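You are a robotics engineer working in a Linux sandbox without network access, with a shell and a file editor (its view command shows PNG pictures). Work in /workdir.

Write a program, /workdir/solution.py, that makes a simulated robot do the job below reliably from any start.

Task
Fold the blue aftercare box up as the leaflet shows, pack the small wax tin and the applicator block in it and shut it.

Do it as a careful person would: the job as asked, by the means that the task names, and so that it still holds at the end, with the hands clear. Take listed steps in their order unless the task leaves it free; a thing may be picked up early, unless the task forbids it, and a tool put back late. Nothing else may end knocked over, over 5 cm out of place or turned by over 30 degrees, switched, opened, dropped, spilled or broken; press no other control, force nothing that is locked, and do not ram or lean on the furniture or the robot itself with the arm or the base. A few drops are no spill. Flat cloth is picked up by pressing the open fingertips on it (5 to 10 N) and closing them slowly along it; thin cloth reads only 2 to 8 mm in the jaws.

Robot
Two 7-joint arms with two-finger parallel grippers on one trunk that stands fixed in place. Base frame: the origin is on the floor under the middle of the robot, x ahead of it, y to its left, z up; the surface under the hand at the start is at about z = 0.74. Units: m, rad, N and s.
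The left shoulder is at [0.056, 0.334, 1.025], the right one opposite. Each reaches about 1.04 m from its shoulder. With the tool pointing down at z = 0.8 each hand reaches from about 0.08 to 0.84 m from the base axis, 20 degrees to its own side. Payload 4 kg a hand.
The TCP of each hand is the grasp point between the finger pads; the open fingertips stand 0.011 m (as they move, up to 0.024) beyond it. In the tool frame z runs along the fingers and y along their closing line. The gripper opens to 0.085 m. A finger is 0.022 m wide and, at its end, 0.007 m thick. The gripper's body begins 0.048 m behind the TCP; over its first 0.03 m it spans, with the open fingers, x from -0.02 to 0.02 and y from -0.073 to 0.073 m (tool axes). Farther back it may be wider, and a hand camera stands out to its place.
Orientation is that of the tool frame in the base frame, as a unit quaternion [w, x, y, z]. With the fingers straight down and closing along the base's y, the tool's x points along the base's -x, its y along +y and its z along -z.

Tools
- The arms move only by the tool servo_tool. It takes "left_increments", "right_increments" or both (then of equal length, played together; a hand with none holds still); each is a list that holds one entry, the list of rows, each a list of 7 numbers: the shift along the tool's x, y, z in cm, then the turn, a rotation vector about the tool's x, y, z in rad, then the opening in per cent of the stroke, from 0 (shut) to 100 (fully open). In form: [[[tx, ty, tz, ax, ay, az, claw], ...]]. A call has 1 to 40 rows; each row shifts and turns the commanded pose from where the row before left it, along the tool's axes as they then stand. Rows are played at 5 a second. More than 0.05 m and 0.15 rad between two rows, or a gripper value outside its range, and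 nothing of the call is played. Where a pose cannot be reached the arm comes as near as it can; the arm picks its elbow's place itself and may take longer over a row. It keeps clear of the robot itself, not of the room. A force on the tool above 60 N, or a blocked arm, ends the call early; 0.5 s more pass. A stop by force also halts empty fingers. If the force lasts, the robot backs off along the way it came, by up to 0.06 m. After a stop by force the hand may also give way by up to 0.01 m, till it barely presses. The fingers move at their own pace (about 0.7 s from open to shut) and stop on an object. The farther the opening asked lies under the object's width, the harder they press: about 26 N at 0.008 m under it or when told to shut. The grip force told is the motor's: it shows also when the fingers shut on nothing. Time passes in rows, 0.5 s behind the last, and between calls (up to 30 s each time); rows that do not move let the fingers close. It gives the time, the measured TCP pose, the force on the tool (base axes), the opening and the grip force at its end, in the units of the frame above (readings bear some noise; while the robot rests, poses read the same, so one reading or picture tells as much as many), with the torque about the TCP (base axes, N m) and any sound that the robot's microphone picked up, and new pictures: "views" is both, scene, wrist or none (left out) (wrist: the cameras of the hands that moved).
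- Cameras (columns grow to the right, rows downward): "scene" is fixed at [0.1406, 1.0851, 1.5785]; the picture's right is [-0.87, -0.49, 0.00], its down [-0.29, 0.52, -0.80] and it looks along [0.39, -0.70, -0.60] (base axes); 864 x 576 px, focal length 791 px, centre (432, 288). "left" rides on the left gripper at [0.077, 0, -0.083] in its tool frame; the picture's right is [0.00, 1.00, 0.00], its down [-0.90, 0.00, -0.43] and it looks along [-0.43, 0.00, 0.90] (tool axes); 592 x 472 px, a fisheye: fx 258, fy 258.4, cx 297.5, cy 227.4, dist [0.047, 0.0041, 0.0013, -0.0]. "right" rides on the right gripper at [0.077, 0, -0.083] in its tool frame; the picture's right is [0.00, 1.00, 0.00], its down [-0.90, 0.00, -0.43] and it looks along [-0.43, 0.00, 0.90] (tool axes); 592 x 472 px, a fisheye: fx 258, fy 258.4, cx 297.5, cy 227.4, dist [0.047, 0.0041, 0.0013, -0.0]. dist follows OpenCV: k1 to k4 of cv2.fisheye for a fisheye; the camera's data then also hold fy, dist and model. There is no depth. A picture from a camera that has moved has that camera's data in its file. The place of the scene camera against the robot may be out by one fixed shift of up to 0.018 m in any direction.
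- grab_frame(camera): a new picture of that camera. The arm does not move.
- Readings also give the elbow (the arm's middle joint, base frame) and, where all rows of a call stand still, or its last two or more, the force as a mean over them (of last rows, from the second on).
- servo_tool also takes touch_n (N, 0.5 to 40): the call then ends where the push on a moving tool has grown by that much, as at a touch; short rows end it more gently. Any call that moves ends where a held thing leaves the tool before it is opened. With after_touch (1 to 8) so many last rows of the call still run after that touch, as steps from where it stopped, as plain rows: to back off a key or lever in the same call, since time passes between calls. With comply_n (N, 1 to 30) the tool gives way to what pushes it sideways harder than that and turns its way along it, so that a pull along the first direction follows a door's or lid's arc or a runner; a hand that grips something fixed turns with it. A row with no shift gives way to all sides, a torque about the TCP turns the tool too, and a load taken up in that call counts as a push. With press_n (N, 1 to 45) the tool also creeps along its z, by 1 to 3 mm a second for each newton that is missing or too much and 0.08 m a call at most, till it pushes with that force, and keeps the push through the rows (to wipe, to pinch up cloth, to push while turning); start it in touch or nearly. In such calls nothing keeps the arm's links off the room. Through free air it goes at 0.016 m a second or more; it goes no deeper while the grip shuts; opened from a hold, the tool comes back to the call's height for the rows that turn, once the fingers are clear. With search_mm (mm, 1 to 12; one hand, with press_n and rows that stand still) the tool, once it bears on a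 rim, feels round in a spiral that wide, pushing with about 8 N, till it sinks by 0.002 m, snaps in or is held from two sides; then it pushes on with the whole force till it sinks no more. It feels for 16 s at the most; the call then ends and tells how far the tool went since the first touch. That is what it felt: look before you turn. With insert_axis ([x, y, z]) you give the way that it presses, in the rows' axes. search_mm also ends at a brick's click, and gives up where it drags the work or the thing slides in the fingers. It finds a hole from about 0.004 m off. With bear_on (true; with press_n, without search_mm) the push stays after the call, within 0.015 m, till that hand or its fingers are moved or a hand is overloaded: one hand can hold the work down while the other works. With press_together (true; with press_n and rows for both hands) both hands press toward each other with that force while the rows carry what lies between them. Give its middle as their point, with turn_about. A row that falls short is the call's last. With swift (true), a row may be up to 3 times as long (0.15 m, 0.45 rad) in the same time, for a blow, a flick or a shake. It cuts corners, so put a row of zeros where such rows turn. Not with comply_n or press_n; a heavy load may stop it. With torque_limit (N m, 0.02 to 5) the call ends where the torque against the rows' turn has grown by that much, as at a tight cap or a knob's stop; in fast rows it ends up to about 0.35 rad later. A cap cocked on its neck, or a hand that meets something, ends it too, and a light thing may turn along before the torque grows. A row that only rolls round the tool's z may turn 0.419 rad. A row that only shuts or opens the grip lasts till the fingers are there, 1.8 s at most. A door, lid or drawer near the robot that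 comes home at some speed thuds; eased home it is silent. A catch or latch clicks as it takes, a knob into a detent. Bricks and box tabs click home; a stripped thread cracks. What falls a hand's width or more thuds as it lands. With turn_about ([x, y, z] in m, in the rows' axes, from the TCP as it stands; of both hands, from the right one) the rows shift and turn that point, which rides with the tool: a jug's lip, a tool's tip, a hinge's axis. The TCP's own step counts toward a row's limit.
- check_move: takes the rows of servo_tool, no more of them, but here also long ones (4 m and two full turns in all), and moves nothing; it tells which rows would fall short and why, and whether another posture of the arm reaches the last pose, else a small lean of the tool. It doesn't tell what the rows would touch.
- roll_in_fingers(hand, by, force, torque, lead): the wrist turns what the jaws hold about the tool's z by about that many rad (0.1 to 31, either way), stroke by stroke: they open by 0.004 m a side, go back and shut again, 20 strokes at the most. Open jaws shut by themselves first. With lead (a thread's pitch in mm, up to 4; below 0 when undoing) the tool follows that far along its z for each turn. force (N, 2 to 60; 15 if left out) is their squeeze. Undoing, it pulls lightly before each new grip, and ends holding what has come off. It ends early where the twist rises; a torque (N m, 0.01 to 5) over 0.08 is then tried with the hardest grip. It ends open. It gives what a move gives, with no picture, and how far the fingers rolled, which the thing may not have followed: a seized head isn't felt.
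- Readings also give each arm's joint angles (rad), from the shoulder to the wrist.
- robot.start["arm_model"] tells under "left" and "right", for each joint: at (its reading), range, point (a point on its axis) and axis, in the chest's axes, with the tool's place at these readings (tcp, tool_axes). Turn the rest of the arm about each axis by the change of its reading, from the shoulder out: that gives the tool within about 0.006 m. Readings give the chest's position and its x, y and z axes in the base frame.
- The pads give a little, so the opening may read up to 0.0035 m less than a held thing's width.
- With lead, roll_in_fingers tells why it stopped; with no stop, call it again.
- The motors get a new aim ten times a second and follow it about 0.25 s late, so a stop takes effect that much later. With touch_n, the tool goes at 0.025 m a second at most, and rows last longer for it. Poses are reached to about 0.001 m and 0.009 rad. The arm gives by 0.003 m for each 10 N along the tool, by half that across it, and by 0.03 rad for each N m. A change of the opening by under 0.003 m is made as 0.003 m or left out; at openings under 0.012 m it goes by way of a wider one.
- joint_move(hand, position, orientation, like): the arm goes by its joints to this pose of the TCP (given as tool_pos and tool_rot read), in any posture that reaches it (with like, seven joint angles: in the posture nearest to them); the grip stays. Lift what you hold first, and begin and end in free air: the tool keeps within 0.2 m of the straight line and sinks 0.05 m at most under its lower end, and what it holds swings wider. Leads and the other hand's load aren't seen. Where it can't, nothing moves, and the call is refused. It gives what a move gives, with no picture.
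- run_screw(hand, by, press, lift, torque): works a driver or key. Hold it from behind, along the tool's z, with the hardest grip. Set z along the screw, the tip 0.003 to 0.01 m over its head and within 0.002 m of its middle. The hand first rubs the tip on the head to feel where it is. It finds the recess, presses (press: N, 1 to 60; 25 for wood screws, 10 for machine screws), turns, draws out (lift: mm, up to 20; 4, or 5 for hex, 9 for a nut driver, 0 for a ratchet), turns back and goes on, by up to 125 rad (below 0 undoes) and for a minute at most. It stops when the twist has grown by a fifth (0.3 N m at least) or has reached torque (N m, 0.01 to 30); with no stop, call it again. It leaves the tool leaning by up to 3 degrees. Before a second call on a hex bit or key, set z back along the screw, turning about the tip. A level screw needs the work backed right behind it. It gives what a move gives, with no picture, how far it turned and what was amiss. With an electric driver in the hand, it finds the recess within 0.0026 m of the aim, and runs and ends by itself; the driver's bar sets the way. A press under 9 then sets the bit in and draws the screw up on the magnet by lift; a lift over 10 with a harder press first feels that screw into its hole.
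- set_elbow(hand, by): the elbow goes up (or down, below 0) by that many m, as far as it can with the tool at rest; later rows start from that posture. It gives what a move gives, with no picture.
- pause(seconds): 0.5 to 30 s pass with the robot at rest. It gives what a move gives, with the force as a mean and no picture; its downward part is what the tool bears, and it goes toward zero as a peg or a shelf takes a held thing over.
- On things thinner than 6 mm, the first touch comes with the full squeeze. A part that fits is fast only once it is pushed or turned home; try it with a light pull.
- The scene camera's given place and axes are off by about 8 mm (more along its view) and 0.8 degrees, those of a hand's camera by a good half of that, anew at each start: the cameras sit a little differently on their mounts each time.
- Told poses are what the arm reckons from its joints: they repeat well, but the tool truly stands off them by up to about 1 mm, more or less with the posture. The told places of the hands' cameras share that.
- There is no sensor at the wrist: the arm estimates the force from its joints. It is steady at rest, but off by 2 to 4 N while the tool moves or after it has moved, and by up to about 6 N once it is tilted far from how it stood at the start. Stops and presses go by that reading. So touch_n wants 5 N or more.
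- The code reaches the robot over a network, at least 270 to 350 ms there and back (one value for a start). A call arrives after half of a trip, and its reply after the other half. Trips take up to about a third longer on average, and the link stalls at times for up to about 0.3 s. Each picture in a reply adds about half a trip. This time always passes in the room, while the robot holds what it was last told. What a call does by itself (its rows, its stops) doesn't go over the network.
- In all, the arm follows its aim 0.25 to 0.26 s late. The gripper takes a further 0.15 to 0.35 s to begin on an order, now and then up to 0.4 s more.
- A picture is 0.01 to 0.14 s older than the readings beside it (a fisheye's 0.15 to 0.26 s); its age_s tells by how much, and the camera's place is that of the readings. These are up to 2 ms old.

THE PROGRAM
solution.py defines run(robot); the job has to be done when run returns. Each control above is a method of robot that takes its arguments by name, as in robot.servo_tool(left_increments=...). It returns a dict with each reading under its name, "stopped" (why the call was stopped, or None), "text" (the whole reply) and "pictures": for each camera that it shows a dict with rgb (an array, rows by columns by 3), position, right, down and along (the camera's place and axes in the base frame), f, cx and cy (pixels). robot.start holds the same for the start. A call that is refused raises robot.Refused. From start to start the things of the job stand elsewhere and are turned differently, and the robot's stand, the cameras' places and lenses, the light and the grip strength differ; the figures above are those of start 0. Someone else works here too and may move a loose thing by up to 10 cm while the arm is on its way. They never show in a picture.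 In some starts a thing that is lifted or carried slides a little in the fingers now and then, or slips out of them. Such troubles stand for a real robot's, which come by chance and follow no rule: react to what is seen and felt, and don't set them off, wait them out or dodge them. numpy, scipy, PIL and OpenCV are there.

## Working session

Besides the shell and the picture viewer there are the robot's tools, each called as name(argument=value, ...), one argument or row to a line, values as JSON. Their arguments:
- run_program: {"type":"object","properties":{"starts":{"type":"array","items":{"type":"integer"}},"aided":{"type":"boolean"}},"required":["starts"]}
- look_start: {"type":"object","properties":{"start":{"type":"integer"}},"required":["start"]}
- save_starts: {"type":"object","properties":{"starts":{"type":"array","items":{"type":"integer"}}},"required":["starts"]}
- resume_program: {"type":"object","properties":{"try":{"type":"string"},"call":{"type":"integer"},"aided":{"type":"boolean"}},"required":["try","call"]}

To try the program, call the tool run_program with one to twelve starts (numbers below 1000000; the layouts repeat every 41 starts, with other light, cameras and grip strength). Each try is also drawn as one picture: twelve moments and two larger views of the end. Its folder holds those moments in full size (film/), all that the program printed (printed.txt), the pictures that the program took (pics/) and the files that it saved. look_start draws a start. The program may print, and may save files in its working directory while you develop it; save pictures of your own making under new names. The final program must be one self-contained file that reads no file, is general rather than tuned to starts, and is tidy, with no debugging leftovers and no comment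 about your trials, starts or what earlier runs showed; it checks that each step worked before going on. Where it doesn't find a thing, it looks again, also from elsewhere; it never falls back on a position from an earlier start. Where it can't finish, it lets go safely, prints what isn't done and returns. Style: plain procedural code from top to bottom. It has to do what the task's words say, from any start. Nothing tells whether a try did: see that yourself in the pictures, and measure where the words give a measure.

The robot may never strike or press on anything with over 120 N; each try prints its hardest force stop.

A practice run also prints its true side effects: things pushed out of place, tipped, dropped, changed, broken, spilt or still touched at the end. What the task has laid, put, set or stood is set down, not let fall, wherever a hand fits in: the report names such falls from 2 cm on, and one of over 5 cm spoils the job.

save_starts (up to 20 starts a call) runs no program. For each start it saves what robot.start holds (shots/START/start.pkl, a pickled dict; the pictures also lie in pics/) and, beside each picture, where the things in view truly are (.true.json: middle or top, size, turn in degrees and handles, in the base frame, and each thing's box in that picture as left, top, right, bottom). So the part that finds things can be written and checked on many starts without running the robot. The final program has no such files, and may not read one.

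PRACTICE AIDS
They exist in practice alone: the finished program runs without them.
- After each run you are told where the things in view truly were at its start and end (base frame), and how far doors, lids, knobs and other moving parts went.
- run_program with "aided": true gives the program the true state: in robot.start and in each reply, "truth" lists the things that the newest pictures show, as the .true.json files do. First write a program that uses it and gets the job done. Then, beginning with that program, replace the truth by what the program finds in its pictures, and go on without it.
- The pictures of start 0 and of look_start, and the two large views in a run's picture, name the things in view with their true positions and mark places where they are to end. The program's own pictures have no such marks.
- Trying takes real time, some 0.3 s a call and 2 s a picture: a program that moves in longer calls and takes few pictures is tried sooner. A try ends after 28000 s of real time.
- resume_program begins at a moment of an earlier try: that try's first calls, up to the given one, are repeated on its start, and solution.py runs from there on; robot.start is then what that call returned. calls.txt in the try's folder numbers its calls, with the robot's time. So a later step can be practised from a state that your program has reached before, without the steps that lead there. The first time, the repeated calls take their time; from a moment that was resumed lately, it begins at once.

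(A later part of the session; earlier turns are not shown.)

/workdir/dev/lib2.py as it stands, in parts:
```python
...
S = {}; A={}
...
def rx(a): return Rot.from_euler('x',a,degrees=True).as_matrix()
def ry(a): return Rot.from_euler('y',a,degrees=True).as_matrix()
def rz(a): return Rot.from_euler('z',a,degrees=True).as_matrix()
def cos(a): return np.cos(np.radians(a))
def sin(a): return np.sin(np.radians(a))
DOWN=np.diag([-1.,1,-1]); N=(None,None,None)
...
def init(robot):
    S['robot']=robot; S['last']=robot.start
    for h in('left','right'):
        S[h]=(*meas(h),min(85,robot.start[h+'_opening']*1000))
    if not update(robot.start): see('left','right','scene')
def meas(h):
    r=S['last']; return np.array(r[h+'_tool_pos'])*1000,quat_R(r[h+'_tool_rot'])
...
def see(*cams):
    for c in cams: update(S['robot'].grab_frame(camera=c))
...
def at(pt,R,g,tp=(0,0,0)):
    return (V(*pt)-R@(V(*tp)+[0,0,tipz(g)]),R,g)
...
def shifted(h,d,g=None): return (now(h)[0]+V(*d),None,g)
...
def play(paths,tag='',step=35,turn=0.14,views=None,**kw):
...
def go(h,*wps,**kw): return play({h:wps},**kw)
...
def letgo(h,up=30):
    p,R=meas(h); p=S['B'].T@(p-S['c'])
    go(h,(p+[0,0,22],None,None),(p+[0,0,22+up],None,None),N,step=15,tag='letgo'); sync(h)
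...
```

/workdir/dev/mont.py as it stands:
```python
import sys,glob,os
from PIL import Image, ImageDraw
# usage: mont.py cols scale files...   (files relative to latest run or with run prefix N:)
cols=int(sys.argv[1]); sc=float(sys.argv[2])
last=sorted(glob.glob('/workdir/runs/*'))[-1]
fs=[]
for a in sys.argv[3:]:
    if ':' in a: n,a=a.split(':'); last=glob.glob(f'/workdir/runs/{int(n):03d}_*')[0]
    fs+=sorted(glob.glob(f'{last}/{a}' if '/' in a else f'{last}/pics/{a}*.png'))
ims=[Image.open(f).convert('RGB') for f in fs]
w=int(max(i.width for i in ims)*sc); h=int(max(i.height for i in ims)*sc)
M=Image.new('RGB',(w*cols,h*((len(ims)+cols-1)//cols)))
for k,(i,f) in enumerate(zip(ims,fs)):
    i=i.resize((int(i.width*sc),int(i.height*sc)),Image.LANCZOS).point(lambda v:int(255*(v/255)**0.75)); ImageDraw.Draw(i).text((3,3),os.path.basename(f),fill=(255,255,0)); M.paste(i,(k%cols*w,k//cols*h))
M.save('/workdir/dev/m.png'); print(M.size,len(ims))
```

```bash
cd /workdir && ls runs/021_start26/film runs/021_start26/pics | tr '\n' ' '; cat runs/021_start26/calls.txt | tail -8; python3 dev/mont.py 2 0.8 'film/08*' 'film/09*'
```

```text
runs/021_start26/film: 00_0s.png 01_14s.png 02_33s.png 03_59s.png 04_92s.png 05_104s.png 06_160s.png 07_178s.png 08_202s.png 09_216s.png 10_241s.png 11_244s.png  runs/021_start26/pics: 045_left.json 045_left.png 053_right.json 053_right.png 054_right.json 054_right.png 057_right.json 057_right.png 058_right.json 058_right.png 061_right.json 061_right.png 062_right.json 062_right.png 062_scene.json 062_scene.png 063_right.json 063_right.png 063_scene.json 063_scene.png 38 215.6 s servo_tool
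39 218.7 s servo_tool
40 223.9 s servo_tool
41 228.1 s servo_tool
42 231.9 s servo_tool
43 237.7 s servo_tool
44 240.9 s servo_tool
45 244.1 s servo_tool
(1024, 320) 2
```

View /workdir/dev/m.png

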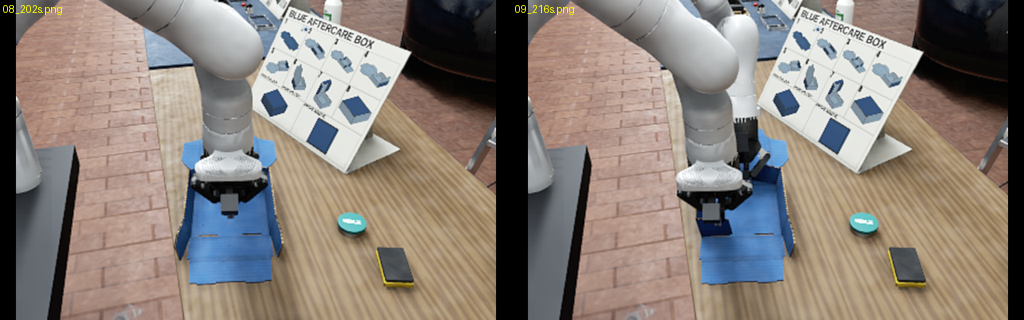

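```bash
cd /workdir && cat > dev/e7b.py <<'E'
XF=rz(-180)@DOWN
def run(robot):
    init(robot)
    g=50; R=rx(6)@XF; tp=(0,g/2,0); z0=0.7; push=8
    def arc(a,r): return at((0,-81.5-(106.5-r)*cos(a),z0+(106.5-r)*sin(a)),R,g,tp)
    go(F,at((0,-193,z0),R,g,tp),N,step=5,tag='dn',views='wrist')
    go(F,arc(0,push),N,step=5,tag='in',views='wrist')
    go(F,arc(0,12),N,step=5,tag='in',views='wrist')
    for a in (2,4,8,12,20,30):
        go(F,arc(a,12),N,step=3,tag='arc',views='wrist')
E
cat dev/lib2.py dev/e7b.py > solution.py
```

```text
(no output)
```

resume_program(
  try="021_start26",
  call=42,
  aided=true,
)

```text
start 26: the program ran to its end; ended at 248 s after 9 calls; force stops 0; side effects: care box is still touched; picture: runs/022_start26/film.png
truly, at the start (base frame, m): blue aftercare box middle [0.497, 0.126, 0.741], turned -11.0 degrees; small wax tin middle [0.715, 0.011, 0.749], turned -25.0 degrees; blue aftercare box inside top [0.497, 0.128, 0.743], turned -11.0 degrees; applicator block middle [0.743, -0.105, 0.749], turned 74.0 degrees; blue aftercare box left lid wing middle [0.447, 0.352, 0.741], turned to 0.0 degrees (shut 90.0, open 0.0); blue aftercare box left back ear middle [0.417, 0.25, 0.741], turned to 0.0 degrees (shut 90.0, open 0.0); blue aftercare box lid middle [0.537, 0.331, 0.741], turned to 0.0 degrees (shut 90.0, open 0.0); blue aftercare box back wall middle [0.517, 0.231, 0.741], turned to -0.0 degrees (shut 90.0, open 0.0); blue aftercare box inner wall middle [0.465, -0.036, 0.741], turned to 0.0 degrees (shut 90.0, open 0.0); blue aftercare box lid flap middle [0.555, 0.427, 0.741], turned to 0.0 degrees (shut 90.0, open 0.0); blue aftercare box wall top middle [0.471, -0.008, 0.741], turned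 to -0.0 degrees (shut 90.0, open 0.0); blue aftercare box left side middle [0.396, 0.146, 0.741], turned to -0.0 degrees (shut 90.0, open 0.0); blue aftercare box right lid wing middle [0.627, 0.317, 0.741], turned to 0.0 degrees (shut 90.0, open 0.0); blue aftercare box right back ear middle [0.617, 0.211, 0.741], turned to 0.0 degrees (shut 90.0, open 0.0); blue aftercare box front wall middle [0.476, 0.021, 0.741], turned to -0.0 degrees (shut 90.0, open 0.0); blue aftercare box left front ear middle [0.376, 0.04, 0.741], turned to -0.0 degrees (shut 90.0, open 0.0)
truly, at the end (base frame, m): blue aftercare box middle [0.494, 0.125, 0.741], turned -11.0 degrees; small wax tin middle [0.715, 0.011, 0.749], turned -25.0 degrees; blue aftercare box inside top [0.495, 0.127, 0.743], turned -11.0 degrees; applicator block middle [0.743, -0.105, 0.749], turned 74.0 degrees; blue aftercare box right back ear middle [0.563, 0.195, 0.772], turned to 83.3 degrees (shut 90.0, open 0.0); blue aftercare box left back ear middle [0.458, 0.215, 0.771], turned to 84.4 degrees (shut 90.0, open 0.0); blue aftercare box back wall middle [0.515, 0.23, 0.741], turned to 0.0 degrees (shut 90.0, open 0.0); blue aftercare box inner wall middle [0.463, -0.036, 0.747], turned to 8.4 degrees (shut 90.0, open 0.0); blue aftercare box wall top middle [0.468, -0.008, 0.742], turned to 2.3 degrees (shut 90.0, open 0.0); blue aftercare box front wall middle [0.474, 0.02, 0.742], turned to 0.4 degrees (shut 90.0, open 0.0); blue aftercare box right front ear middle [0.531, 0.035, 0.772], turned to 84.1 degrees (shut 90.0, open 0.0); blue aftercare box left front ear middle [0.428, 0.056, 0.772], turned to 84.8 degrees (shut 90.0, open 0.0); blue aftercare box right side middle [0.575, 0.109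, 0.767], turned to 78.5 degrees (shut 90.0, open 0.0); blue aftercare box left side middle [0.415, 0.141, 0.767], turned to 80.3 degrees (shut 90.0, open 0.0); blue aftercare box lid middle [0.535, 0.331, 0.741], turned to -0.0 degrees (shut 90.0, open 0.0); blue aftercare box right lid wing middle [0.625, 0.316, 0.742], turned to 0.0 degrees (shut 90.0, open 0.0)
truly, parts that move: blue aftercare box left lid wing turns from 90 (shut) to 0 (open) degrees: 0 at the start, 0 to 0 on the way, 0 at the end; blue aftercare box left back ear turns from 90 (shut) to 0 (open) degrees: 0 at the start, 0 to 84.5 on the way, 84.4 at the end; blue aftercare box lid turns from 90 (shut) to 0 (open) degrees: 0 at the start, 0 to 0 on the way, -0 at the end; blue aftercare box back wall turns from 90 (shut) to 0 (open) degrees: -0 at the start, -0 to -0 on the way, 0 at the end; blue aftercare box inner wall turns from 90 (shut) to 0 (open) degrees: 0 at the start, 0 to 19.7 on the way, 8.4 at the end; blue aftercare box lid flap turns from 90 (shut) to 0 (open) degrees: 0 at the start, 0 to 0 on the way, 0 at the end; blue aftercare box wall top turns from 90 (shut) to 0 (open) degrees: -0 at the start, -0 to 16.8 on the way, 2.3 at the end; blue aftercare box left side turns from 90 (shut) to 0 (open) degrees: -0 at the start, -0 to 82.9 on the way, 80.3 at the end
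      lbe=84 lfe=85 ls=80 rbe=83 rfe=84 rs=78 box=[0.494, 0.122, 0.741] -11.0 t0
[dn] 234s r [   0.1 -170.2   24. ] e[ 0.1 -0.1  1.8] 0.2d F[-1. -1.  3.] o50.0 oF[-1. -1. 29.] 
      lbe=84 lfe=85 ls=80 rbe=83 rfe=84 rs=78 box=[0.494, 0.122, 0.741] -11.0 t0
[in] 235s r [   0.8 -163.3   23.2] e[ 0.8 -6.1  1. ] 1.1d F[ -1. -10.   5.] o51.6 oF[-0. -1. 29.] 
      lbe=84 lfe=85 ls=80 rbe=83 rfe=84 rs=78 box=[0.494, 0.123, 0.741] -11.0 t0
[in] 237s r [   1.2 -163.1   22.8] e[ 1.2 -9.9  0.6] 1.6d F[ -2. -16.   7.] o52.4 oF[-1. -0. 29.] 
      lbe=84 lfe=85 ls=80 rbe=83 rfe=84 rs=78 box=[0.494, 0.123, 0.741] -11.0 t0
[arc] 238s r [   1.2 -163.1   23. ] e[  1.2 -10.   -2.5] 1.4d F[ -1. -14.   2.] o52.0 oF[-1.  0. 29.] 
      lbe=84 lfe=85 ls=80 rbe=83 rfe=84 rs=78 box=[0.494, 0.123, 0.741] -11.0 t0
[arc] 240s r [   1.  -162.4   26.1] e[ 1.  -9.5 -2.6] 1.3d F[ -0. -13.  -0.] o52.0 oF[-1.  1. 29.] 
      iw=2 lbe=84 lfe=85 ls=80 rbe=83 rfe=84 rs=78 wt=2 box=[0.494, 0.124, 0.741] -11.0 t0
[arc] 242s r [   1.4 -161.9   32.6] e[ 1.4 -9.7 -2.7] 1.4d F[  0. -15.   0.] o52.0 oF[-1.  1. 29.] 
      iw=5 lbe=84 lfe=85 ls=80 rbe=83 rfe=84 rs=78 wt=5 box=[0.494, 0.124, 0.741] -11.0 t0
[arc] 244s r [   1.2 -160.    39.5] e[ 1.2 -9.  -2.3] 1.3d F[  0. -14.   1.] o52.0 oF[-1.  2. 29.] 
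      iw=9 lbe=84 lfe=85 ls=80 rbe=83 rfe=84 rs=78 wt=9 box=[0.494, 0.125, 0.741] -11.0 t0
[arc] 246s r [   1.5 -153.7   54. ] e[ 1.5 -6.3 -0.5] 1.1d F[  1. -11.   3.] o51.6 oF[-1.  2. 29.] 
      iw=20 lbe=84 lfe=85 ls=80 rbe=83 rfe=84 rs=78 wt=17 box=[0.494, 0.125, 0.741] -11.0 t0
[arc] 248s r [   0.2 -140.5   69.1] e[ 0.2 -0.1 -0.3] 0.1d F[ 0. -0. -1.] o49.6 oF[-1.  2. 29.] 
      iw=8 lbe=84 lfe=85 ls=80 rbe=83 rfe=84 rs=78 wt=2 box=[0.494, 0.125, 0.741] -11.0 t0
```

```bash
cd /workdir && cat > dev/e7c.py <<'E'
XF=rz(-180)@DOWN
def front_lift():
    g=40; R=rx(6)@XF; tp=(0,g/2,0); z0=0.7; push=12
    def arc(a,r): return at((0,-136-(52-r)*cos(a),z0+(52-r)*sin(a)),R,g,tp)
    go(F,at((0,-193,z0),R,g,tp),N,arc(0,push),N,*[arc(a,push-max(0,a-40)/8) for a in np.arange(4,85,4)],N,step=5,tag='arc',views='wrist')
    def wall(a,g=0): return at((0,-81.5-54.4*cos(a),29+53*sin(a)),R,g)
    go(F,at((0,-139,29),R,g,tp),at((0,-139,29),R,20,(0,10,0)),wall(0),N,N,N,step=8,tag='grip',views='wrist')
    go(F,*[wall(a) for a in range(5,91,5)],N,tag='raise',views='both')
    go(F,wall(60),wall(60,30),N,N,N,at((0,-109,115),R,30),step=15,tag='rel',views='both')
def front_roll():
    g=45; R=rx(12)@XF; tp=(0,-g/2-3,0); r=38
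    def arc(a): return at((0,-81.5+r*sin(a)-5*cos(a),52.5+r*cos(a)+1.5*sin(a)),R,g,tp)
    go(F,at((0,-135,120),R,g,tp),at((0,-135,78),R,g,tp),step=20,tag='pre')
    go(F,*[arc(a) for a in range(0,91,10)],N,step=8,tag='over',views='both')
    tp=(0,g/2,0)
    for z,g in((30,45),(22,30),(15,20),(15,12),(15,6)):
        go(F,at((0,-85,z),rx(12*g/45)@XF,g,(0,g/2,0)),N,N,step=5,tag='down',views='wrist')
    see('scene','left')
def run(robot):
    init(robot)
    front_lift(); front_roll()
E
cat dev/lib2.py dev/e7c.py > solution.py
```

```text
(no output)
```

resume_program(
  try="021_start26",
  call=42,
  aided=true,
)

```text
start 26: the program ran to its end; ended at 268 s after 13 calls; force stops 0; side effects: care box is still touched; care box front is still touched; care box roll is still touched; care box inner is still touched; picture: runs/023_start26/film.png
truly, at the start (base frame, m): blue aftercare box middle [0.497, 0.126, 0.741], turned -11.0 degrees; small wax tin middle [0.715, 0.011, 0.749], turned -25.0 degrees; blue aftercare box inside top [0.497, 0.128, 0.743], turned -11.0 degrees; applicator block middle [0.743, -0.105, 0.749], turned 74.0 degrees; blue aftercare box left lid wing middle [0.447, 0.352, 0.741], turned to 0.0 degrees (shut 90.0, open 0.0); blue aftercare box left back ear middle [0.417, 0.25, 0.741], turned to 0.0 degrees (shut 90.0, open 0.0); blue aftercare box lid middle [0.537, 0.331, 0.741], turned to 0.0 degrees (shut 90.0, open 0.0); blue aftercare box back wall middle [0.517, 0.231, 0.741], turned to -0.0 degrees (shut 90.0, open 0.0); blue aftercare box inner wall middle [0.465, -0.036, 0.741], turned to 0.0 degrees (shut 90.0, open 0.0); blue aftercare box lid flap middle [0.555, 0.427, 0.741], turned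 to 0.0 degrees (shut 90.0, open 0.0); blue aftercare box wall top middle [0.471, -0.008, 0.741], turned to -0.0 degrees (shut 90.0, open 0.0); blue aftercare box left side middle [0.396, 0.146, 0.741], turned to -0.0 degrees (shut 90.0, open 0.0); blue aftercare box right lid wing middle [0.627, 0.317, 0.741], turned to 0.0 degrees (shut 90.0, open 0.0); blue aftercare box right back ear middle [0.617, 0.211, 0.741], turned to 0.0 degrees (shut 90.0, open 0.0); blue aftercare box front wall middle [0.476, 0.021, 0.741], turned to -0.0 degrees (shut 90.0, open 0.0); blue aftercare box left front ear middle [0.376, 0.04, 0.741], turned to -0.0 degrees (shut 90.0, open 0.0)
truly, at the end (base frame, m): blue aftercare box middle [0.495, 0.125, 0.741], turned -11.0 degrees; small wax tin middle [0.715, 0.011, 0.749], turned -25.0 degrees; blue aftercare box inside top [0.495, 0.126, 0.743], turned -11.0 degrees; applicator block middle [0.743, -0.105, 0.749], turned 74.0 degrees; blue aftercare box wall top middle [0.479, 0.044, 0.796], turned to -6.9 degrees (shut 90.0, open 0.0); blue aftercare box inner wall middle [0.479, 0.046, 0.824], turned to 13.1 degrees (shut 90.0, open 0.0); blue aftercare box front wall middle [0.479, 0.044, 0.767], turned to 89.6 degrees (shut 90.0, open 0.0); blue aftercare box right front ear middle [0.531, 0.038, 0.772], turned to 89.5 degrees (shut 90.0, open 0.0); blue aftercare box left front ear middle [0.429, 0.058, 0.772], turned to 89.5 degrees (shut 90.0, open 0.0); blue aftercare box right back ear middle [0.563, 0.194, 0.772], turned to 83.3 degrees (shut 90.0, open 0.0); blue aftercare box left back ear middle [0.458, 0.214, 0.771], turned to 84.4 degrees (shut 90.0, open 0.0); blue aftercare box back wall middle [0.515, 0.23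, 0.741], turned to 0.0 degrees (shut 90.0, open 0.0); blue aftercare box right side middle [0.575, 0.109, 0.767], turned to 78.5 degrees (shut 90.0, open 0.0); blue aftercare box left side middle [0.415, 0.14, 0.767], turned to 80.3 degrees (shut 90.0, open 0.0); blue aftercare box lid middle [0.535, 0.33, 0.742], turned to -0.0 degrees (shut 90.0, open 0.0); blue aftercare box right lid wing middle [0.625, 0.316, 0.742], turned to 0.0 degrees (shut 90.0, open 0.0)
truly, parts that move: blue aftercare box left lid wing turns from 90 (shut) to 0 (open) degrees: 0 at the start, 0 to 0 on the way, 0 at the end; blue aftercare box left back ear turns from 90 (shut) to 0 (open) degrees: 0 at the start, 0 to 84.4 on the way, 84.4 at the end; blue aftercare box lid turns from 90 (shut) to 0 (open) degrees: 0 at the start, 0 to 0 on the way, -0 at the end; blue aftercare box back wall turns from 90 (shut) to 0 (open) degrees: -0 at the start, -0 to -0 on the way, 0 at the end; blue aftercare box inner wall turns from 90 (shut) to 0 (open) degrees: 0 at the start, -2.4 to 78.3 on the way, 13.1 at the end; blue aftercare box lid flap turns from 90 (shut) to 0 (open) degrees: 0 at the start, 0 to 0 on the way, 0 at the end; blue aftercare box wall top turns from 90 (shut) to 0 (open) degrees: -0 at the start, -6.9 to 8.1 on the way, -6.9 at the end; blue aftercare box left side turns from 90 (shut) to 0 (open) degrees: -0 at the start, -0 to 80.3 on the way, 80.3 at the end
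      lbe=84 lfe=85 ls=80 rbe=83 rfe=84 rs=78 box=[0.494, 0.122, 0.741] -11.0 t0
[arc] 239s r [   0.7 -124.5   72.9] e[ 0.7 -1.5  4.5] 0.5d F[-1. -4.  8.] o40.4 oF[-2.  1. 30.] 
      iw=78 lbe=84 lfe=85 ls=80 rbe=83 rfe=84 rs=78 wt=6 box=[0.494, 0.124, 0.741] -11.0 t0
[grip] 242s r [   0.4 -142.7   52.5] e[ 0.4 -4.3 -0.4] 1.0d F[ 1. -8.  0.] o2.8 oF[-2.  2. 30.] 
      fw=2 iw=76 lbe=84 lfe=85 ls=80 rbe=83 rfe=84 rs=78 wt=8 box=[0.494, 0.124, 0.741] -11.0 t0
[raise] 246s r [  0.6 -85.7 107.9] e[ 0.6 -1.7  2. ] 0.5d F[-0. -4.  5.] o2.8 oF[-2.  2. 30.] 
      fw=90 iw=-2 lbe=84 lfe=90 ls=80 rbe=83 rfe=90 rs=78 wt=-3 box=[0.494, 0.125, 0.741] -11.0 t0
      fw=44 iw=23 lbe=84 lfe=85 ls=80 rbe=83 rfe=84 rs=78 box=[0.494, 0.125, 0.741] -11.0 t0
[over] 257s r [  1.1 -73.8  68.6] e[ 1.1 -1.3  0.6] 0.4d F[ 1. -2.  1.] o45.2 oF[-2.  2. 30.] 
      fw=79 iw=25 lbe=84 lfe=87 ls=80 rbe=83 rfe=87 rs=78 wt=1 box=[0.494, 0.125, 0.741] -11.0 t0
[down] 259s r [  1.4 -68.9  58. ] e[ 1.4 -1.8  4. ] 0.5d F[-1. -4.  7.] o46.0 oF[-2.  2. 30.] 
      fw=82 iw=24 lbe=84 lfe=88 ls=80 rbe=83 rfe=88 rs=78 box=[0.494, 0.125, 0.741] -11.0 t0
[down] 261s r [  1.6 -74.4  58. ] e[ 1.6 -1.2 12.4] 0.3d F[-3. -7. 18.] o31.6 oF[-1.  2. 30.] 
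      fw=83 iw=24 lbe=84 lfe=88 ls=80 rbe=83 rfe=88 rs=78 wt=-3 box=[0.494, 0.125, 0.741] -11.0 t0
[down] 263s r [  1.6 -76.6  57.9] e[ 1.6  0.6 19.4] 0.4d F[-6. -8. 31.] o21.6 oF[-1.  2. 29.] 
      fw=86 iw=22 lbe=84 lfe=89 ls=80 rbe=83 rfe=89 rs=78 wt=-7 box=[0.494, 0.125, 0.741] -11.0 t0
[down] 265s r [  2.  -78.8  58.5] e[ 2.   1.5 19.9] 0.6d F[-6. -8. 31.] o13.6 oF[-1.  2. 29.] 
      fw=88 iw=16 lbe=84 lfe=89 ls=80 rbe=83 rfe=89 rs=78 wt=-6 box=[0.495, 0.125, 0.741] -11.0 t0
[down] 266s r [  0.9 -80.1  58.7] e[ 0.9  2.6 19.9] 0.7d F[-8. -6. 30.] o8.4 oF[-1.  2. 29.] 
      fw=90 iw=13 lbe=84 lfe=90 ls=80 rbe=83 rfe=90 rs=78 wt=-7 box=[0.495, 0.125, 0.741] -11.0 t0
      fw=90 iw=13 lbe=84 lfe=90 ls=80 rbe=83 rfe=90 rs=78 wt=-7 box=[0.495, 0.125, 0.741] -11.0 t0
      fw=90 iw=13 lbe=84 lfe=90 ls=80 rbe=83 rfe=90 rs=78 wt=-7 box=[0.495, 0.125, 0.741] -11.0 t0
```

```bash
cd /workdir && tail -14 runs/023_start26/calls.txt | head -7; sed -i 's/go(F,at((0,-135,120),R,g,tp),at((0,-135,78),R,g,tp),step=20,tag=.pre.)/go(F,at((0,-150,120),R,g,tp),at((0,-150,62),R,g,tp),at((0,-125,66),R,g,tp),step=20,tag="pre")/; s/front_lift(); front_roll()/front_roll()/' dev/e7c.py; cat dev/lib2.py dev/e7c.py > solution.py
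```

```text
42 231.9 s servo_tool
43 238.9 s servo_tool
44 241.7 s servo_tool
45 246.5 s servo_tool
46 249.6 s servo_tool
47 252.7 s servo_tool
48 256.9 s servo_tool
```

resume_program(
  try="023_start26",
  call=46,
  aided=true,
)

```text
start 26: the program ran to its end; ended at 268 s after 9 calls; force stops 0; side effects: care box is still touched; care box front is still touched; care box inner is still touched; picture: runs/024_start26/film.png
truly, at the start (base frame, m): blue aftercare box middle [0.497, 0.126, 0.741], turned -11.0 degrees; small wax tin middle [0.715, 0.011, 0.749], turned -25.0 degrees; blue aftercare box inside top [0.497, 0.128, 0.743], turned -11.0 degrees; applicator block middle [0.743, -0.105, 0.749], turned 74.0 degrees; blue aftercare box left lid wing middle [0.447, 0.352, 0.741], turned to 0.0 degrees (shut 90.0, open 0.0); blue aftercare box left back ear middle [0.417, 0.25, 0.741], turned to 0.0 degrees (shut 90.0, open 0.0); blue aftercare box lid middle [0.537, 0.331, 0.741], turned to 0.0 degrees (shut 90.0, open 0.0); blue aftercare box back wall middle [0.517, 0.231, 0.741], turned to -0.0 degrees (shut 90.0, open 0.0); blue aftercare box inner wall middle [0.465, -0.036, 0.741], turned to 0.0 degrees (shut 90.0, open 0.0); blue aftercare box lid flap middle [0.555, 0.427, 0.741], turned to 0.0 degrees (shut 90.0, open 0.0); blue aftercare box wall top middle [0.471, -0.008, 0.741], turned to -0.0 degrees (shut 90.0, open 0.0); blue aftercare box left side middle [0.396, 0.146, 0.741], turned to -0.0 degrees (shut 90.0, open 0.0); blue aftercare box right lid wing middle [0.627, 0.317, 0.741], turned to 0.0 degrees (shut 90.0, open 0.0); blue aftercare box right back ear middle [0.617, 0.211, 0.741], turned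 to 0.0 degrees (shut 90.0, open 0.0); blue aftercare box front wall middle [0.476, 0.021, 0.741], turned to -0.0 degrees (shut 90.0, open 0.0); blue aftercare box left front ear middle [0.376, 0.04, 0.741], turned to -0.0 degrees (shut 90.0, open 0.0)
truly, at the end (base frame, m): blue aftercare box middle [0.494, 0.124, 0.741], turned -11.0 degrees; small wax tin middle [0.715, 0.011, 0.749], turned -25.0 degrees; blue aftercare box inside top [0.495, 0.126, 0.743], turned -11.0 degrees; applicator block middle [0.743, -0.105, 0.749], turned 74.0 degrees; blue aftercare box wall top middle [0.479, 0.048, 0.794], turned to 57.4 degrees (shut 90.0, open 0.0); blue aftercare box inner wall middle [0.48, 0.051, 0.771], turned to 121.0 degrees (shut 90.0, open 0.0); blue aftercare box front wall middle [0.479, 0.045, 0.767], turned to 90.5 degrees (shut 90.0, open 0.0); blue aftercare box right front ear middle [0.527, 0.038, 0.768], turned to 90.0 degrees (shut 90.0, open 0.0); blue aftercare box right back ear middle [0.558, 0.195, 0.768], turned to 83.3 degrees (shut 90.0, open 0.0); blue aftercare box left back ear middle [0.462, 0.213, 0.768], turned to 84.4 degrees (shut 90.0, open 0.0); blue aftercare box back wall middle [0.515, 0.23, 0.742], turned to 0.0 degrees (shut 90.0, open 0.0); blue aftercare box right side middle [0.571, 0.11, 0.767], turned to 87.6 degrees (shut 90.0, open 0.0); blue aftercare box left side middle [0.418, 0.139, 0.767], turned to 87.6 degrees (shut 90.0, open 0.0); blue aftercare box lid middle [0.535, 0.33, 0.742], turned to -0.0 degrees (shut 90.0, open 0.0); blue aftercare box right lid wing middle [0.625, 0.315, 0.742], turned to 0.0 degrees (shut 90.0, open 0.0); blue aftercare box left lid wing middle [0.445, 0.351, 0.742], turned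 to 0.0 degrees (shut 90.0, open 0.0)
truly, parts that move: blue aftercare box left lid wing turns from 90 (shut) to 0 (open) degrees: 0 at the start, 0 to 0 on the way, 0 at the end; blue aftercare box left back ear turns from 90 (shut) to 0 (open) degrees: 0 at the start, 0 to 84.4 on the way, 84.4 at the end; blue aftercare box lid turns from 90 (shut) to 0 (open) degrees: 0 at the start, 0 to 0 on the way, -0 at the end; blue aftercare box back wall turns from 90 (shut) to 0 (open) degrees: -0 at the start, -0 to -0 on the way, 0 at the end; blue aftercare box inner wall turns from 90 (shut) to 0 (open) degrees: 0 at the start, -2.4 to 123.2 on the way, 121 at the end; blue aftercare box lid flap turns from 90 (shut) to 0 (open) degrees: 0 at the start, 0 to 0 on the way, 0 at the end; blue aftercare box wall top turns from 90 (shut) to 0 (open) degrees: -0 at the start, -2.7 to 57.4 on the way, 57.4 at the end; blue aftercare box left side turns from 90 (shut) to 0 (open) degrees: -0 at the start, -0 to 87.6 on the way, 87.6 at the end
      fw=44 iw=23 lbe=84 lfe=85 ls=80 rbe=83 rfe=84 rs=78 box=[0.494, 0.125, 0.741] -11.0 t0
[over] 256s r [ -0.2 -71.9  71. ] e[-0.2  0.7  3. ] 0.4d F[-1. -1.  6.] o45.2 oF[-2.  2. 30.] 
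      fw=91 iw=86 lbe=84 lfe=93 ls=80 rbe=83 rfe=92 rs=79 wt=11 box=[0.494, 0.125, 0.741] -11.0 t0
[down] 259s r [ -0.1 -66.   60.5] e[-0.1  1.1  6.5] 0.8d F[-0. -1. 11.] o46.8 oF[-2.  2. 30.] 
      fw=91 iw=101 lbe=84 lfe=91 ls=81 rbe=83 rfe=91 rs=81 wt=11 box=[0.494, 0.125, 0.741] -11.0 t0
[down] 261s r [  0.1 -70.   59.6] e[ 0.1  3.2 14. ] 1.3d F[-4. -2. 21.] o34.0 oF[-1.  2. 30.] 
      fw=91 iw=108 lbe=84 lfe=91 ls=82 rbe=83 rfe=91 rs=82 wt=14 box=[0.494, 0.125, 0.741] -11.0 t0
[down] 263s r [  0.1 -71.2  55.5] e[ 0.1  6.  17. ] 1.1d F[-5. -1. 25.] o30.0 oF[-1.  2. 30.] 
      fw=89 iw=113 lbe=84 lfe=90 ls=84 rbe=83 rfe=90 rs=84 wt=22 box=[0.494, 0.125, 0.741] -11.0 t0
[down] 265s r [ -0.  -73.3  50.6] e[-0.  7. 12.] 1.2d F[-3.  5. 16.] o24.4 oF[-1.  1. 29.] 
      fw=90 iw=116 lbe=84 lfe=90 ls=85 rbe=83 rfe=90 rs=85 wt=33 box=[0.494, 0.125, 0.741] -11.0 t0
[down] 266s r [ -0.  -78.   44.9] e[-0.   4.6  6.1] 0.6d F[-1.  3.  8.] o12.4 oF[-2.  2. 30.] 
      fw=90 iw=123 lbe=84 lfe=90 ls=87 rbe=83 rfe=90 rs=87 wt=50 box=[0.494, 0.125, 0.741] -11.0 t0
      fw=91 iw=122 lbe=84 ls=87 rbe=83 rfe=90 rs=87 wt=55 box=[0.494, 0.125, 0.741] -11.0 t0
      fw=90 iw=121 lbe=84 ls=88 rbe=83 rfe=90 rs=88 wt=57 box=[0.494, 0.125, 0.741] -11.0 t0
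```

```bash
cd /workdir && tail -4 runs/024_start26/calls.txt; cat > dev/e7d.py <<'E'
XF=rz(-180)@DOWN
def run(robot):
    init(robot); print(robot.start['text'][-300:])
    go(F,(None,None,0),N,N,N,tag='shut',views='wrist')
    for i in range(5):
        go(F,shifted(F,(0,0,-5)),N,N,step=3,tag='dn',views='wrist')
        if meas(F)[0][2]-740-24<6: break
    go(F,(None,None,30),N,N,N,tag='open',views='wrist')
    see('scene','left')
E
cat dev/lib2.py dev/e7d.py > solution.py
```

```text
52 264.9 s servo_tool
53 266.5 s servo_tool
54 267.0 s grab_frame
55 267.5 s grab_frame
```

resume_program(
  try="024_start26",
  call=53,
  aided=true,
)

```text
start 26: the program ran to its end; ended at 282 s after 9 calls; force stops 0; side effects: care box is still touched; care box inner is still touched; picture: runs/025_start26/film.png
truly, at the start (base frame, m): blue aftercare box middle [0.497, 0.126, 0.741], turned -11.0 degrees; small wax tin middle [0.715, 0.011, 0.749], turned -25.0 degrees; blue aftercare box inside top [0.497, 0.128, 0.743], turned -11.0 degrees; applicator block middle [0.743, -0.105, 0.749], turned 74.0 degrees; blue aftercare box left lid wing middle [0.447, 0.352, 0.741], turned to 0.0 degrees (shut 90.0, open 0.0); blue aftercare box left back ear middle [0.417, 0.25, 0.741], turned to 0.0 degrees (shut 90.0, open 0.0); blue aftercare box lid middle [0.537, 0.331, 0.741], turned to 0.0 degrees (shut 90.0, open 0.0); blue aftercare box back wall middle [0.517, 0.231, 0.741], turned to -0.0 degrees (shut 90.0, open 0.0); blue aftercare box inner wall middle [0.465, -0.036, 0.741], turned to 0.0 degrees (shut 90.0, open 0.0); blue aftercare box lid flap middle [0.555, 0.427, 0.741], turned to 0.0 degrees (shut 90.0, open 0.0); blue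 aftercare box wall top middle [0.471, -0.008, 0.741], turned to -0.0 degrees (shut 90.0, open 0.0); blue aftercare box left side middle [0.396, 0.146, 0.741], turned to -0.0 degrees (shut 90.0, open 0.0); blue aftercare box right lid wing middle [0.627, 0.317, 0.741], turned to 0.0 degrees (shut 90.0, open 0.0); blue aftercare box right back ear middle [0.617, 0.211, 0.741], turned to 0.0 degrees (shut 90.0, open 0.0); blue aftercare box front wall middle [0.476, 0.021, 0.741], turned to -0.0 degrees (shut 90.0, open 0.0); blue aftercare box left front ear middle [0.376, 0.04, 0.741], turned to -0.0 degrees (shut 90.0, open 0.0)
truly, at the end (base frame, m): blue aftercare box middle [0.495, 0.124, 0.741], turned -11.0 degrees; small wax tin middle [0.715, 0.011, 0.749], turned -25.0 degrees; blue aftercare box inside top [0.495, 0.126, 0.743], turned -11.0 degrees; applicator block middle [0.743, -0.105, 0.749], turned 74.0 degrees; blue aftercare box front wall middle [0.479, 0.044, 0.767], turned to 89.3 degrees (shut 90.0, open 0.0); blue aftercare box inner wall middle [0.481, 0.056, 0.772], turned to 111.1 degrees (shut 90.0, open 0.0); blue aftercare box wall top middle [0.479, 0.047, 0.795], turned to 54.0 degrees (shut 90.0, open 0.0); blue aftercare box right front ear middle [0.527, 0.038, 0.768], turned to 89.5 degrees (shut 90.0, open 0.0); blue aftercare box right back ear middle [0.558, 0.195, 0.768], turned to 83.3 degrees (shut 90.0, open 0.0); blue aftercare box left back ear middle [0.462, 0.213, 0.768], turned to 84.4 degrees (shut 90.0, open 0.0); blue aftercare box back wall middle [0.515, 0.23, 0.741], turned to 0.0 degrees (shut 90.0, open 0.0); blue aftercare box right side middle [0.57, 0.11, 0.767], turned to 88.0 degrees (shut 90.0, open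 0.0); blue aftercare box left side middle [0.419, 0.139, 0.767], turned to 88.0 degrees (shut 90.0, open 0.0); blue aftercare box lid middle [0.535, 0.33, 0.742], turned to -0.0 degrees (shut 90.0, open 0.0); blue aftercare box right lid wing middle [0.625, 0.316, 0.742], turned to 0.0 degrees (shut 90.0, open 0.0); blue aftercare box left lid wing middle [0.445, 0.351, 0.742], turned to 0.0 degrees (shut 90.0, open 0.0)
truly, parts that move: blue aftercare box left lid wing turns from 90 (shut) to 0 (open) degrees: 0 at the start, 0 to 0 on the way, 0 at the end; blue aftercare box left back ear turns from 90 (shut) to 0 (open) degrees: 0 at the start, 0 to 84.4 on the way, 84.4 at the end; blue aftercare box lid turns from 90 (shut) to 0 (open) degrees: 0 at the start, 0 to 0 on the way, -0 at the end; blue aftercare box back wall turns from 90 (shut) to 0 (open) degrees: -0 at the start, -0 to -0 on the way, 0 at the end; blue aftercare box inner wall turns from 90 (shut) to 0 (open) degrees: 0 at the start, -2.4 to 123.2 on the way, 111.1 at the end; blue aftercare box lid flap turns from 90 (shut) to 0 (open) degrees: 0 at the start, 0 to 0 on the way, 0 at the end; blue aftercare box wall top turns from 90 (shut) to 0 (open) degrees: -0 at the start, -2.7 to 62.4 on the way, 54 at the end; blue aftercare box left side turns from 90 (shut) to 0 (open) degrees: -0 at the start, -0 to 88 on the way, 88 at the end
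      fw=90 iw=123 lbe=84 lfe=90 ls=87 rbe=83 rfe=90 rs=87 wt=50 box=[0.494, 0.125, 0.741] -11.0 t0
16.0
right_joint angles: [0.757, 0.855, 0.066, 1.431, -0.094, 0.827, -0.841]
right_elbow: [0.2949, -0.115, 1.2999]
right joints allow a turn about the tool's z of: [2.793, -4.712]
chest position: [-0.0007, -0.0001, 1.0247]
chest axes: [[1.0, 0.0, 0.0007], [0.0, 1.0, 0.0001], [-0.0007, -0.0001, 1.0]]
[shut] 268s r [  0.1 -79.1  43.9] e[ 0.1 -1.2 -1.3] 0.9d F[-1.  4.  6.] o9.2 oF[-2.  2. 30.] 
      fw=90 iw=121 lbe=84 lfe=90 ls=88 rbe=83 rfe=90 rs=88 wt=58 box=[0.494, 0.124, 0.741] -11.0 t0
[dn] 270s r [ -0.1 -78.2  43.8] e[ 0.1 -1.2  3.6] 0.9d F[-2.  2. 15.] o9.6 oF[-1.  2. 30.] 
      fw=90 iw=120 lbe=84 lfe=90 ls=88 rbe=83 rfe=90 rs=88 wt=59 box=[0.494, 0.124, 0.741] -11.0 t0
[dn] 272s r [ -0.1 -78.2  43.7] e[ 0.1 -1.2  8.5] 0.8d F[-3. -1. 23.] o9.6 oF[-1.  2. 30.] 
      fw=90 iw=120 lbe=84 lfe=90 ls=88 rbe=83 rfe=90 rs=88 wt=60 box=[0.494, 0.124, 0.741] -11.0 t0
[dn] 274s r [  0.  -78.2  43.4] e[ 0.2 -1.3 13.2] 0.8d F[-5. -3. 31.] o9.6 oF[-1.  2. 29.] 
      fw=90 iw=119 lbe=84 lfe=90 ls=88 rbe=83 rfe=90 rs=88 wt=61 box=[0.494, 0.124, 0.741] -11.0 t0
[dn] 275s r [  0.5 -78.1  38.9] e[ 0.7 -1.2 13.7] 0.8d F[-4. -3. 32.] o9.6 oF[-1.  2. 29.] 
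      fw=90 iw=118 lbe=84 lfe=90 ls=88 rbe=83 rfe=90 rs=88 wt=61 box=[0.494, 0.124, 0.741] -11.0 t0
[dn] 277s r [  1.3 -78.   33.4] e[ 1.5 -1.  13.2] 0.7d F[-3. -3. 32.] o9.6 oF[-1.  2. 30.] 
      fw=90 iw=117 lbe=84 lfe=90 ls=88 rbe=83 rfe=90 rs=88 wt=62 box=[0.495, 0.124, 0.741] -11.0 t0
[open] 280s r [ -0.2 -77.9  33.8] e[ 1.  -0.7 13.6] 1.5d F[-1.  1.  1.] o30.4 oF[-2.  2. 30.] 
      fw=89 iw=111 lbe=84 lfe=90 ls=88 rbe=83 rfe=90 rs=88 wt=54 box=[0.495, 0.124, 0.741] -11.0 t0
      fw=89 iw=111 lbe=84 ls=88 rbe=83 rfe=90 rs=88 wt=54 box=[0.495, 0.124, 0.741] -11.0 t0
      fw=89 iw=111 lbe=84 ls=88 rbe=83 rfe=90 rs=88 wt=54 box=[0.495, 0.124, 0.741] -11.0 t0
```

```bash
cd /workdir && cat > dev/e7d.py <<'E'
XF=rz(-180)@DOWN
def run(robot):
    init(robot)
    go(F,(None,None,12),N,N,N,tag='loose',views='wrist')
    letgo(B,80)
    R=ry(-40)@DOWN
    go(B,at((-80,160,160),rz(180)@DOWN,0),at((-160,120,160),rz(90)@DOWN,0),at((-180,40,160),DOWN,0),at((-140,-77,120),R,0),at((-55,-77,62),R,0,(11,0,0)),tag='pre',views='both')
    for i in range(5):
        go(B,shifted(B,(0,0,-5)),N,N,step=3,tag='dn',views='wrist')
    go(F,(None,None,0),N,N,N,tag='shut',views='wrist')
    go(B,shifted(B,(-20,0,50)),N,N,step=10,tag='up',views='wrist')
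    go(F,(None,None,40),N,N,N,tag='open',views='wrist')
E
cat dev/lib2.py dev/e7d.py > solution.py
```

```text
(no output)
```

resume_program(
  try="024_start26",
  call=53,
  aided=true,
)

```text
start 26: the program ran to its end; ended at 302 s after 12 calls; force stops 0; side effects: care box inner is still touched; picture: runs/026_start26/film.png
truly, at the start (base frame, m): blue aftercare box middle [0.497, 0.126, 0.741], turned -11.0 degrees; small wax tin middle [0.715, 0.011, 0.749], turned -25.0 degrees; blue aftercare box inside top [0.497, 0.128, 0.743], turned -11.0 degrees; applicator block middle [0.743, -0.105, 0.749], turned 74.0 degrees; blue aftercare box left lid wing middle [0.447, 0.352, 0.741], turned to 0.0 degrees (shut 90.0, open 0.0); blue aftercare box left back ear middle [0.417, 0.25, 0.741], turned to 0.0 degrees (shut 90.0, open 0.0); blue aftercare box lid middle [0.537, 0.331, 0.741], turned to 0.0 degrees (shut 90.0, open 0.0); blue aftercare box back wall middle [0.517, 0.231, 0.741], turned to -0.0 degrees (shut 90.0, open 0.0); blue aftercare box inner wall middle [0.465, -0.036, 0.741], turned to 0.0 degrees (shut 90.0, open 0.0); blue aftercare box lid flap middle [0.555, 0.427, 0.741], turned to 0.0 degrees (shut 90.0, open 0.0); blue aftercare box wall top middle [0.471, -0.008, 0.741], turned to -0.0 degrees (shut 90.0, open 0.0); blue aftercare box left side middle [0.396, 0.146, 0.741], turned to -0.0 degrees (shut 90.0, open 0.0); blue aftercare box right lid wing middle [0.627, 0.317, 0.741], turned to 0.0 degrees (shut 90.0, open 0.0); blue aftercare box right back ear middle [0.617, 0.211, 0.741], turned to 0.0 degrees (shut 90.0, open 0.0); blue aftercare box front wall middle [0.476, 0.021, 0.741],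 turned to -0.0 degrees (shut 90.0, open 0.0); blue aftercare box left front ear middle [0.376, 0.04, 0.741], turned to -0.0 degrees (shut 90.0, open 0.0)
truly, at the end (base frame, m): blue aftercare box middle [0.494, 0.12, 0.742], turned -11.0 degrees; small wax tin middle [0.715, 0.011, 0.749], turned -25.0 degrees; blue aftercare box inside top [0.494, 0.122, 0.743], turned -11.0 degrees; applicator block middle [0.743, -0.105, 0.749], turned 74.0 degrees; blue aftercare box wall top middle [0.478, 0.04, 0.795], turned to 53.4 degrees (shut 90.0, open 0.0); blue aftercare box inner wall middle [0.482, 0.058, 0.777], turned to 92.9 degrees (shut 90.0, open 0.0); blue aftercare box front wall middle [0.478, 0.039, 0.767], turned to 86.9 degrees (shut 90.0, open 0.0); blue aftercare box right front ear middle [0.526, 0.034, 0.768], turned to 89.3 degrees (shut 90.0, open 0.0); blue aftercare box left side middle [0.418, 0.135, 0.767], turned to 88.3 degrees (shut 90.0, open 0.0); blue aftercare box right side middle [0.57, 0.106, 0.767], turned to 88.3 degrees (shut 90.0, open 0.0); blue aftercare box left back ear middle [0.461, 0.209, 0.768], turned to 84.3 degrees (shut 90.0, open 0.0); blue aftercare box right back ear middle [0.557, 0.191, 0.768], turned to 83.2 degrees (shut 90.0, open 0.0); blue aftercare box back wall middle [0.514, 0.226, 0.741], turned to -0.0 degrees (shut 90.0, open 0.0); blue aftercare box lid middle [0.533, 0.326, 0.741], turned to 0.0 degrees (shut 90.0, open 0.0); blue aftercare box left lid wing middle [0.444, 0.346, 0.742], turned to 0.0 degrees (shut 90.0, open 0.0); blue aftercare box right lid wing middle [0.624, 0.312, 0.742], turned to 0.0 degrees (shut 90.0, open 0.0)
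truly, parts that move: blue aftercare box left lid wing turns from 90 (shut) to 0 (open) degrees: 0 at the start, 0 to 0 on the way, 0 at the end; blue aftercare box left back ear turns from 90 (shut) to 0 (open) degrees: 0 at the start, 0 to 84.4 on the way, 84.3 at the end; blue aftercare box lid turns from 90 (shut) to 0 (open) degrees: 0 at the start, -1 to 0.1 on the way, 0 at the end; blue aftercare box back wall turns from 90 (shut) to 0 (open) degrees: -0 at the start, -1.8 to -0 on the way, -0 at the end; blue aftercare box inner wall turns from 90 (shut) to 0 (open) degrees: 0 at the start, 0 to 123.2 on the way, 92.9 at the end; blue aftercare box lid flap turns from 90 (shut) to 0 (open) degrees: 0 at the start, 0 to 0 on the way, 0 at the end; blue aftercare box wall top turns from 90 (shut) to 0 (open) degrees: -0 at the start, -0 to 71.2 on the way, 53.4 at the end; blue aftercare box left side turns from 90 (shut) to 0 (open) degrees: -0 at the start, -0 to 88.4 on the way, 88.3 at the end
      fw=90 iw=123 lbe=84 ls=87 rbe=83 rfe=90 rs=87 wt=50 box=[0.494, 0.125, 0.741] -11.0 t0
[loose] 269s r [ -0.4 -77.8  45. ] e[-0.3  0.1 -0.2] 0.3d F[ 1.  2. -1.] o12.8 oF[-2.  2. 30.] 
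      fw=90 iw=119 lbe=84 ls=88 rbe=83 rfe=90 rs=88 wt=54 box=[0.494, 0.124, 0.741] -11.0 t0
      fw=90 iw=119 lbe=84 lfe=90 ls=88 rbe=83 rfe=90 rs=88 wt=52 box=[0.494, 0.123, 0.742] -11.0 t0
[dn] 287s l [-63.  -76.4  82.7] e[-0.8 -0.4  0.2] 0.4d F[-1.  1.  3.] o0.0 oF[-1. -1.  1.] 
      fw=90 iw=119 lbe=84 lfe=90 ls=88 rbe=83 rfe=90 rs=88 wt=52 box=[0.494, 0.123, 0.742] -11.0 t0
[dn] 289s l [-62.8 -76.9  82. ] e[-0.6 -0.9  4.5] 0.2d F[-2.  1. 13.] o0.0 oF[-0. -1.  0.] 
      fw=90 iw=119 lbe=84 lfe=90 ls=88 rbe=83 rfe=90 rs=88 wt=53 box=[0.494, 0.123, 0.742] -11.0 t0
[dn] 291s l [-62.7 -76.5  80.1] e[-0.5 -0.4  7.6] 0.4d F[-4.  2. 19.] o0.0 oF[ 0. -3. -0.] 
      fw=89 iw=103 lbe=84 lfe=90 ls=88 rbe=83 rfe=90 rs=88 wt=71 box=[0.494, 0.123, 0.742] -11.0 t0
[dn] 293s l [-62.8 -76.5  80. ] e[-0.6 -0.5 12.5] 0.6d F[-6.  3. 28.] o0.0 oF[ 1. -3. -1.] 
      fw=89 iw=103 lbe=84 lfe=90 ls=88 rbe=83 rfe=90 rs=88 wt=71 box=[0.494, 0.123, 0.742] -11.0 t0
[dn] 295s l [-62.8 -76.5  79.9] e[-0.6 -0.5 17.4] 1.1d F[-9.  4. 38.] o0.0 oF[ 1. -3. -0.] 
      fw=89 iw=103 lbe=84 lfe=90 ls=88 rbe=83 rfe=90 rs=88 wt=71 box=[0.494, 0.123, 0.742] -11.0 t0
[shut] 297s r [ -0.3 -78.8  44.3] e[ 0.1 -2.8 -0.9] 0.5d F[-0. -5. -1.] o10.4 oF[-9.  4. 38.] 
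      fw=90 iw=109 lbe=84 lfe=90 ls=88 rbe=83 rfe=90 rs=88 wt=70 box=[0.494, 0.123, 0.742] -11.0 t0
[up] 300s l [-82.3 -76.2 111.8] e[-0.1 -0.2 -0.7] 0.5d F[-1.  1.  1.] o0.0 oF[-0. -1.  1.] 
      bw=-2 fw=90 iw=109 lbe=84 ls=88 rbe=83 rfe=90 rs=88 wt=71 box=[0.495, 0.126, 0.744] -11.0 t2
[open] 302s r [ -0.4 -79.8  44.5] e[ 0.4 -0.7 -0.7] 0.2d F[-1.  0.  1.] o40.4 oF[-1.  1.  1.] 
      fw=87 iw=93 lbe=84 ls=88 rbe=83 rfe=89 rs=88 wt=53 box=[0.494, 0.12, 0.742] -11.0 t0
```

```bash
cd /workdir && tail -8 runs/026_start26/calls.txt; ls runs/026_start26/pics | grep png | tr '\n' ' '; python3 - <<'E'
import glob
from PIL import Image
fs=sorted(glob.glob('/workdir/runs/026_start26/pics/*_right.png'))
a=Image.open(fs[-2]).crop((150,130,450,400)).resize((750,675),Image.LANCZOS)
b=Image.open(fs[-1]).crop((150,130,450,400)).resize((750,675),Image.LANCZOS)
M=Image.new('RGB',(1500,675)); M.paste(a,(0,0)); M.paste(b,(750,0)); M=M.point(lambda v:int(255*(v/255)**0.6)); M.save('/workdir/dev/m.png')
E
```

```text
58 287.2 s servo_tool
59 289.0 s servo_tool
60 291.3 s servo_tool
61 293.1 s servo_tool
62 294.9 s servo_tool
63 297.0 s servo_tool
64 299.6 s servo_tool
65 301.8 s servo_tool
078_right.png 079_right.png 083_left.png 083_scene.png 084_left.png 085_left.png 086_left.png 087_left.png 088_left.png 089_right.png 090_left.png 092_right.png 
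```

View /workdir/dev/m.png

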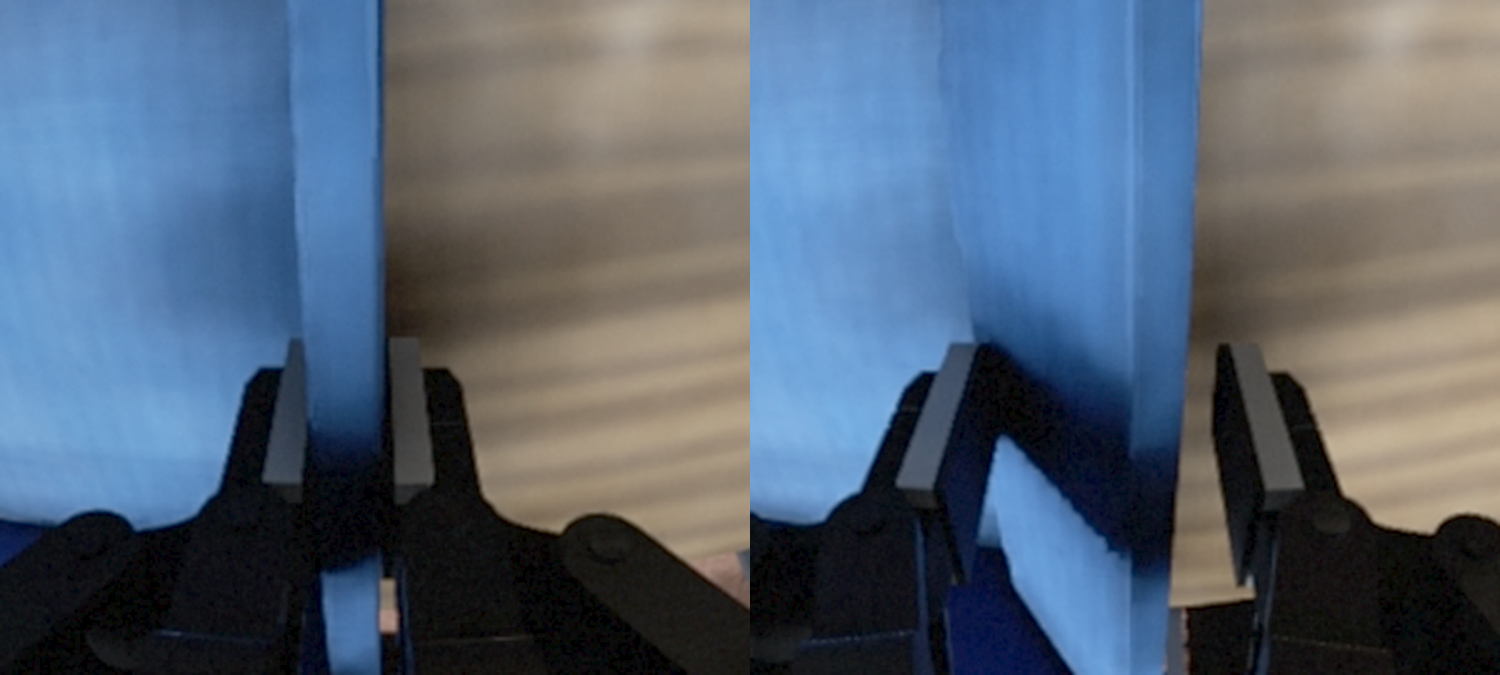

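```bash
cd /workdir && cat > dev/e7d.py <<'E'
XF=rz(-180)@DOWN
def run(robot):
    init(robot); S[F]=(*S[F][:2],0)
    for g in(9,11,14,30):
        play({F:[(None,None,g),N,N,N],B:[N]},tag='loose',views='wrist')
    go(B,shifted(B,(-20,0,50)),N,N,step=10,tag='up',views='wrist')
    see('right')
E
cat dev/lib2.py dev/e7d.py > solution.py
```

```text
(no output)
```

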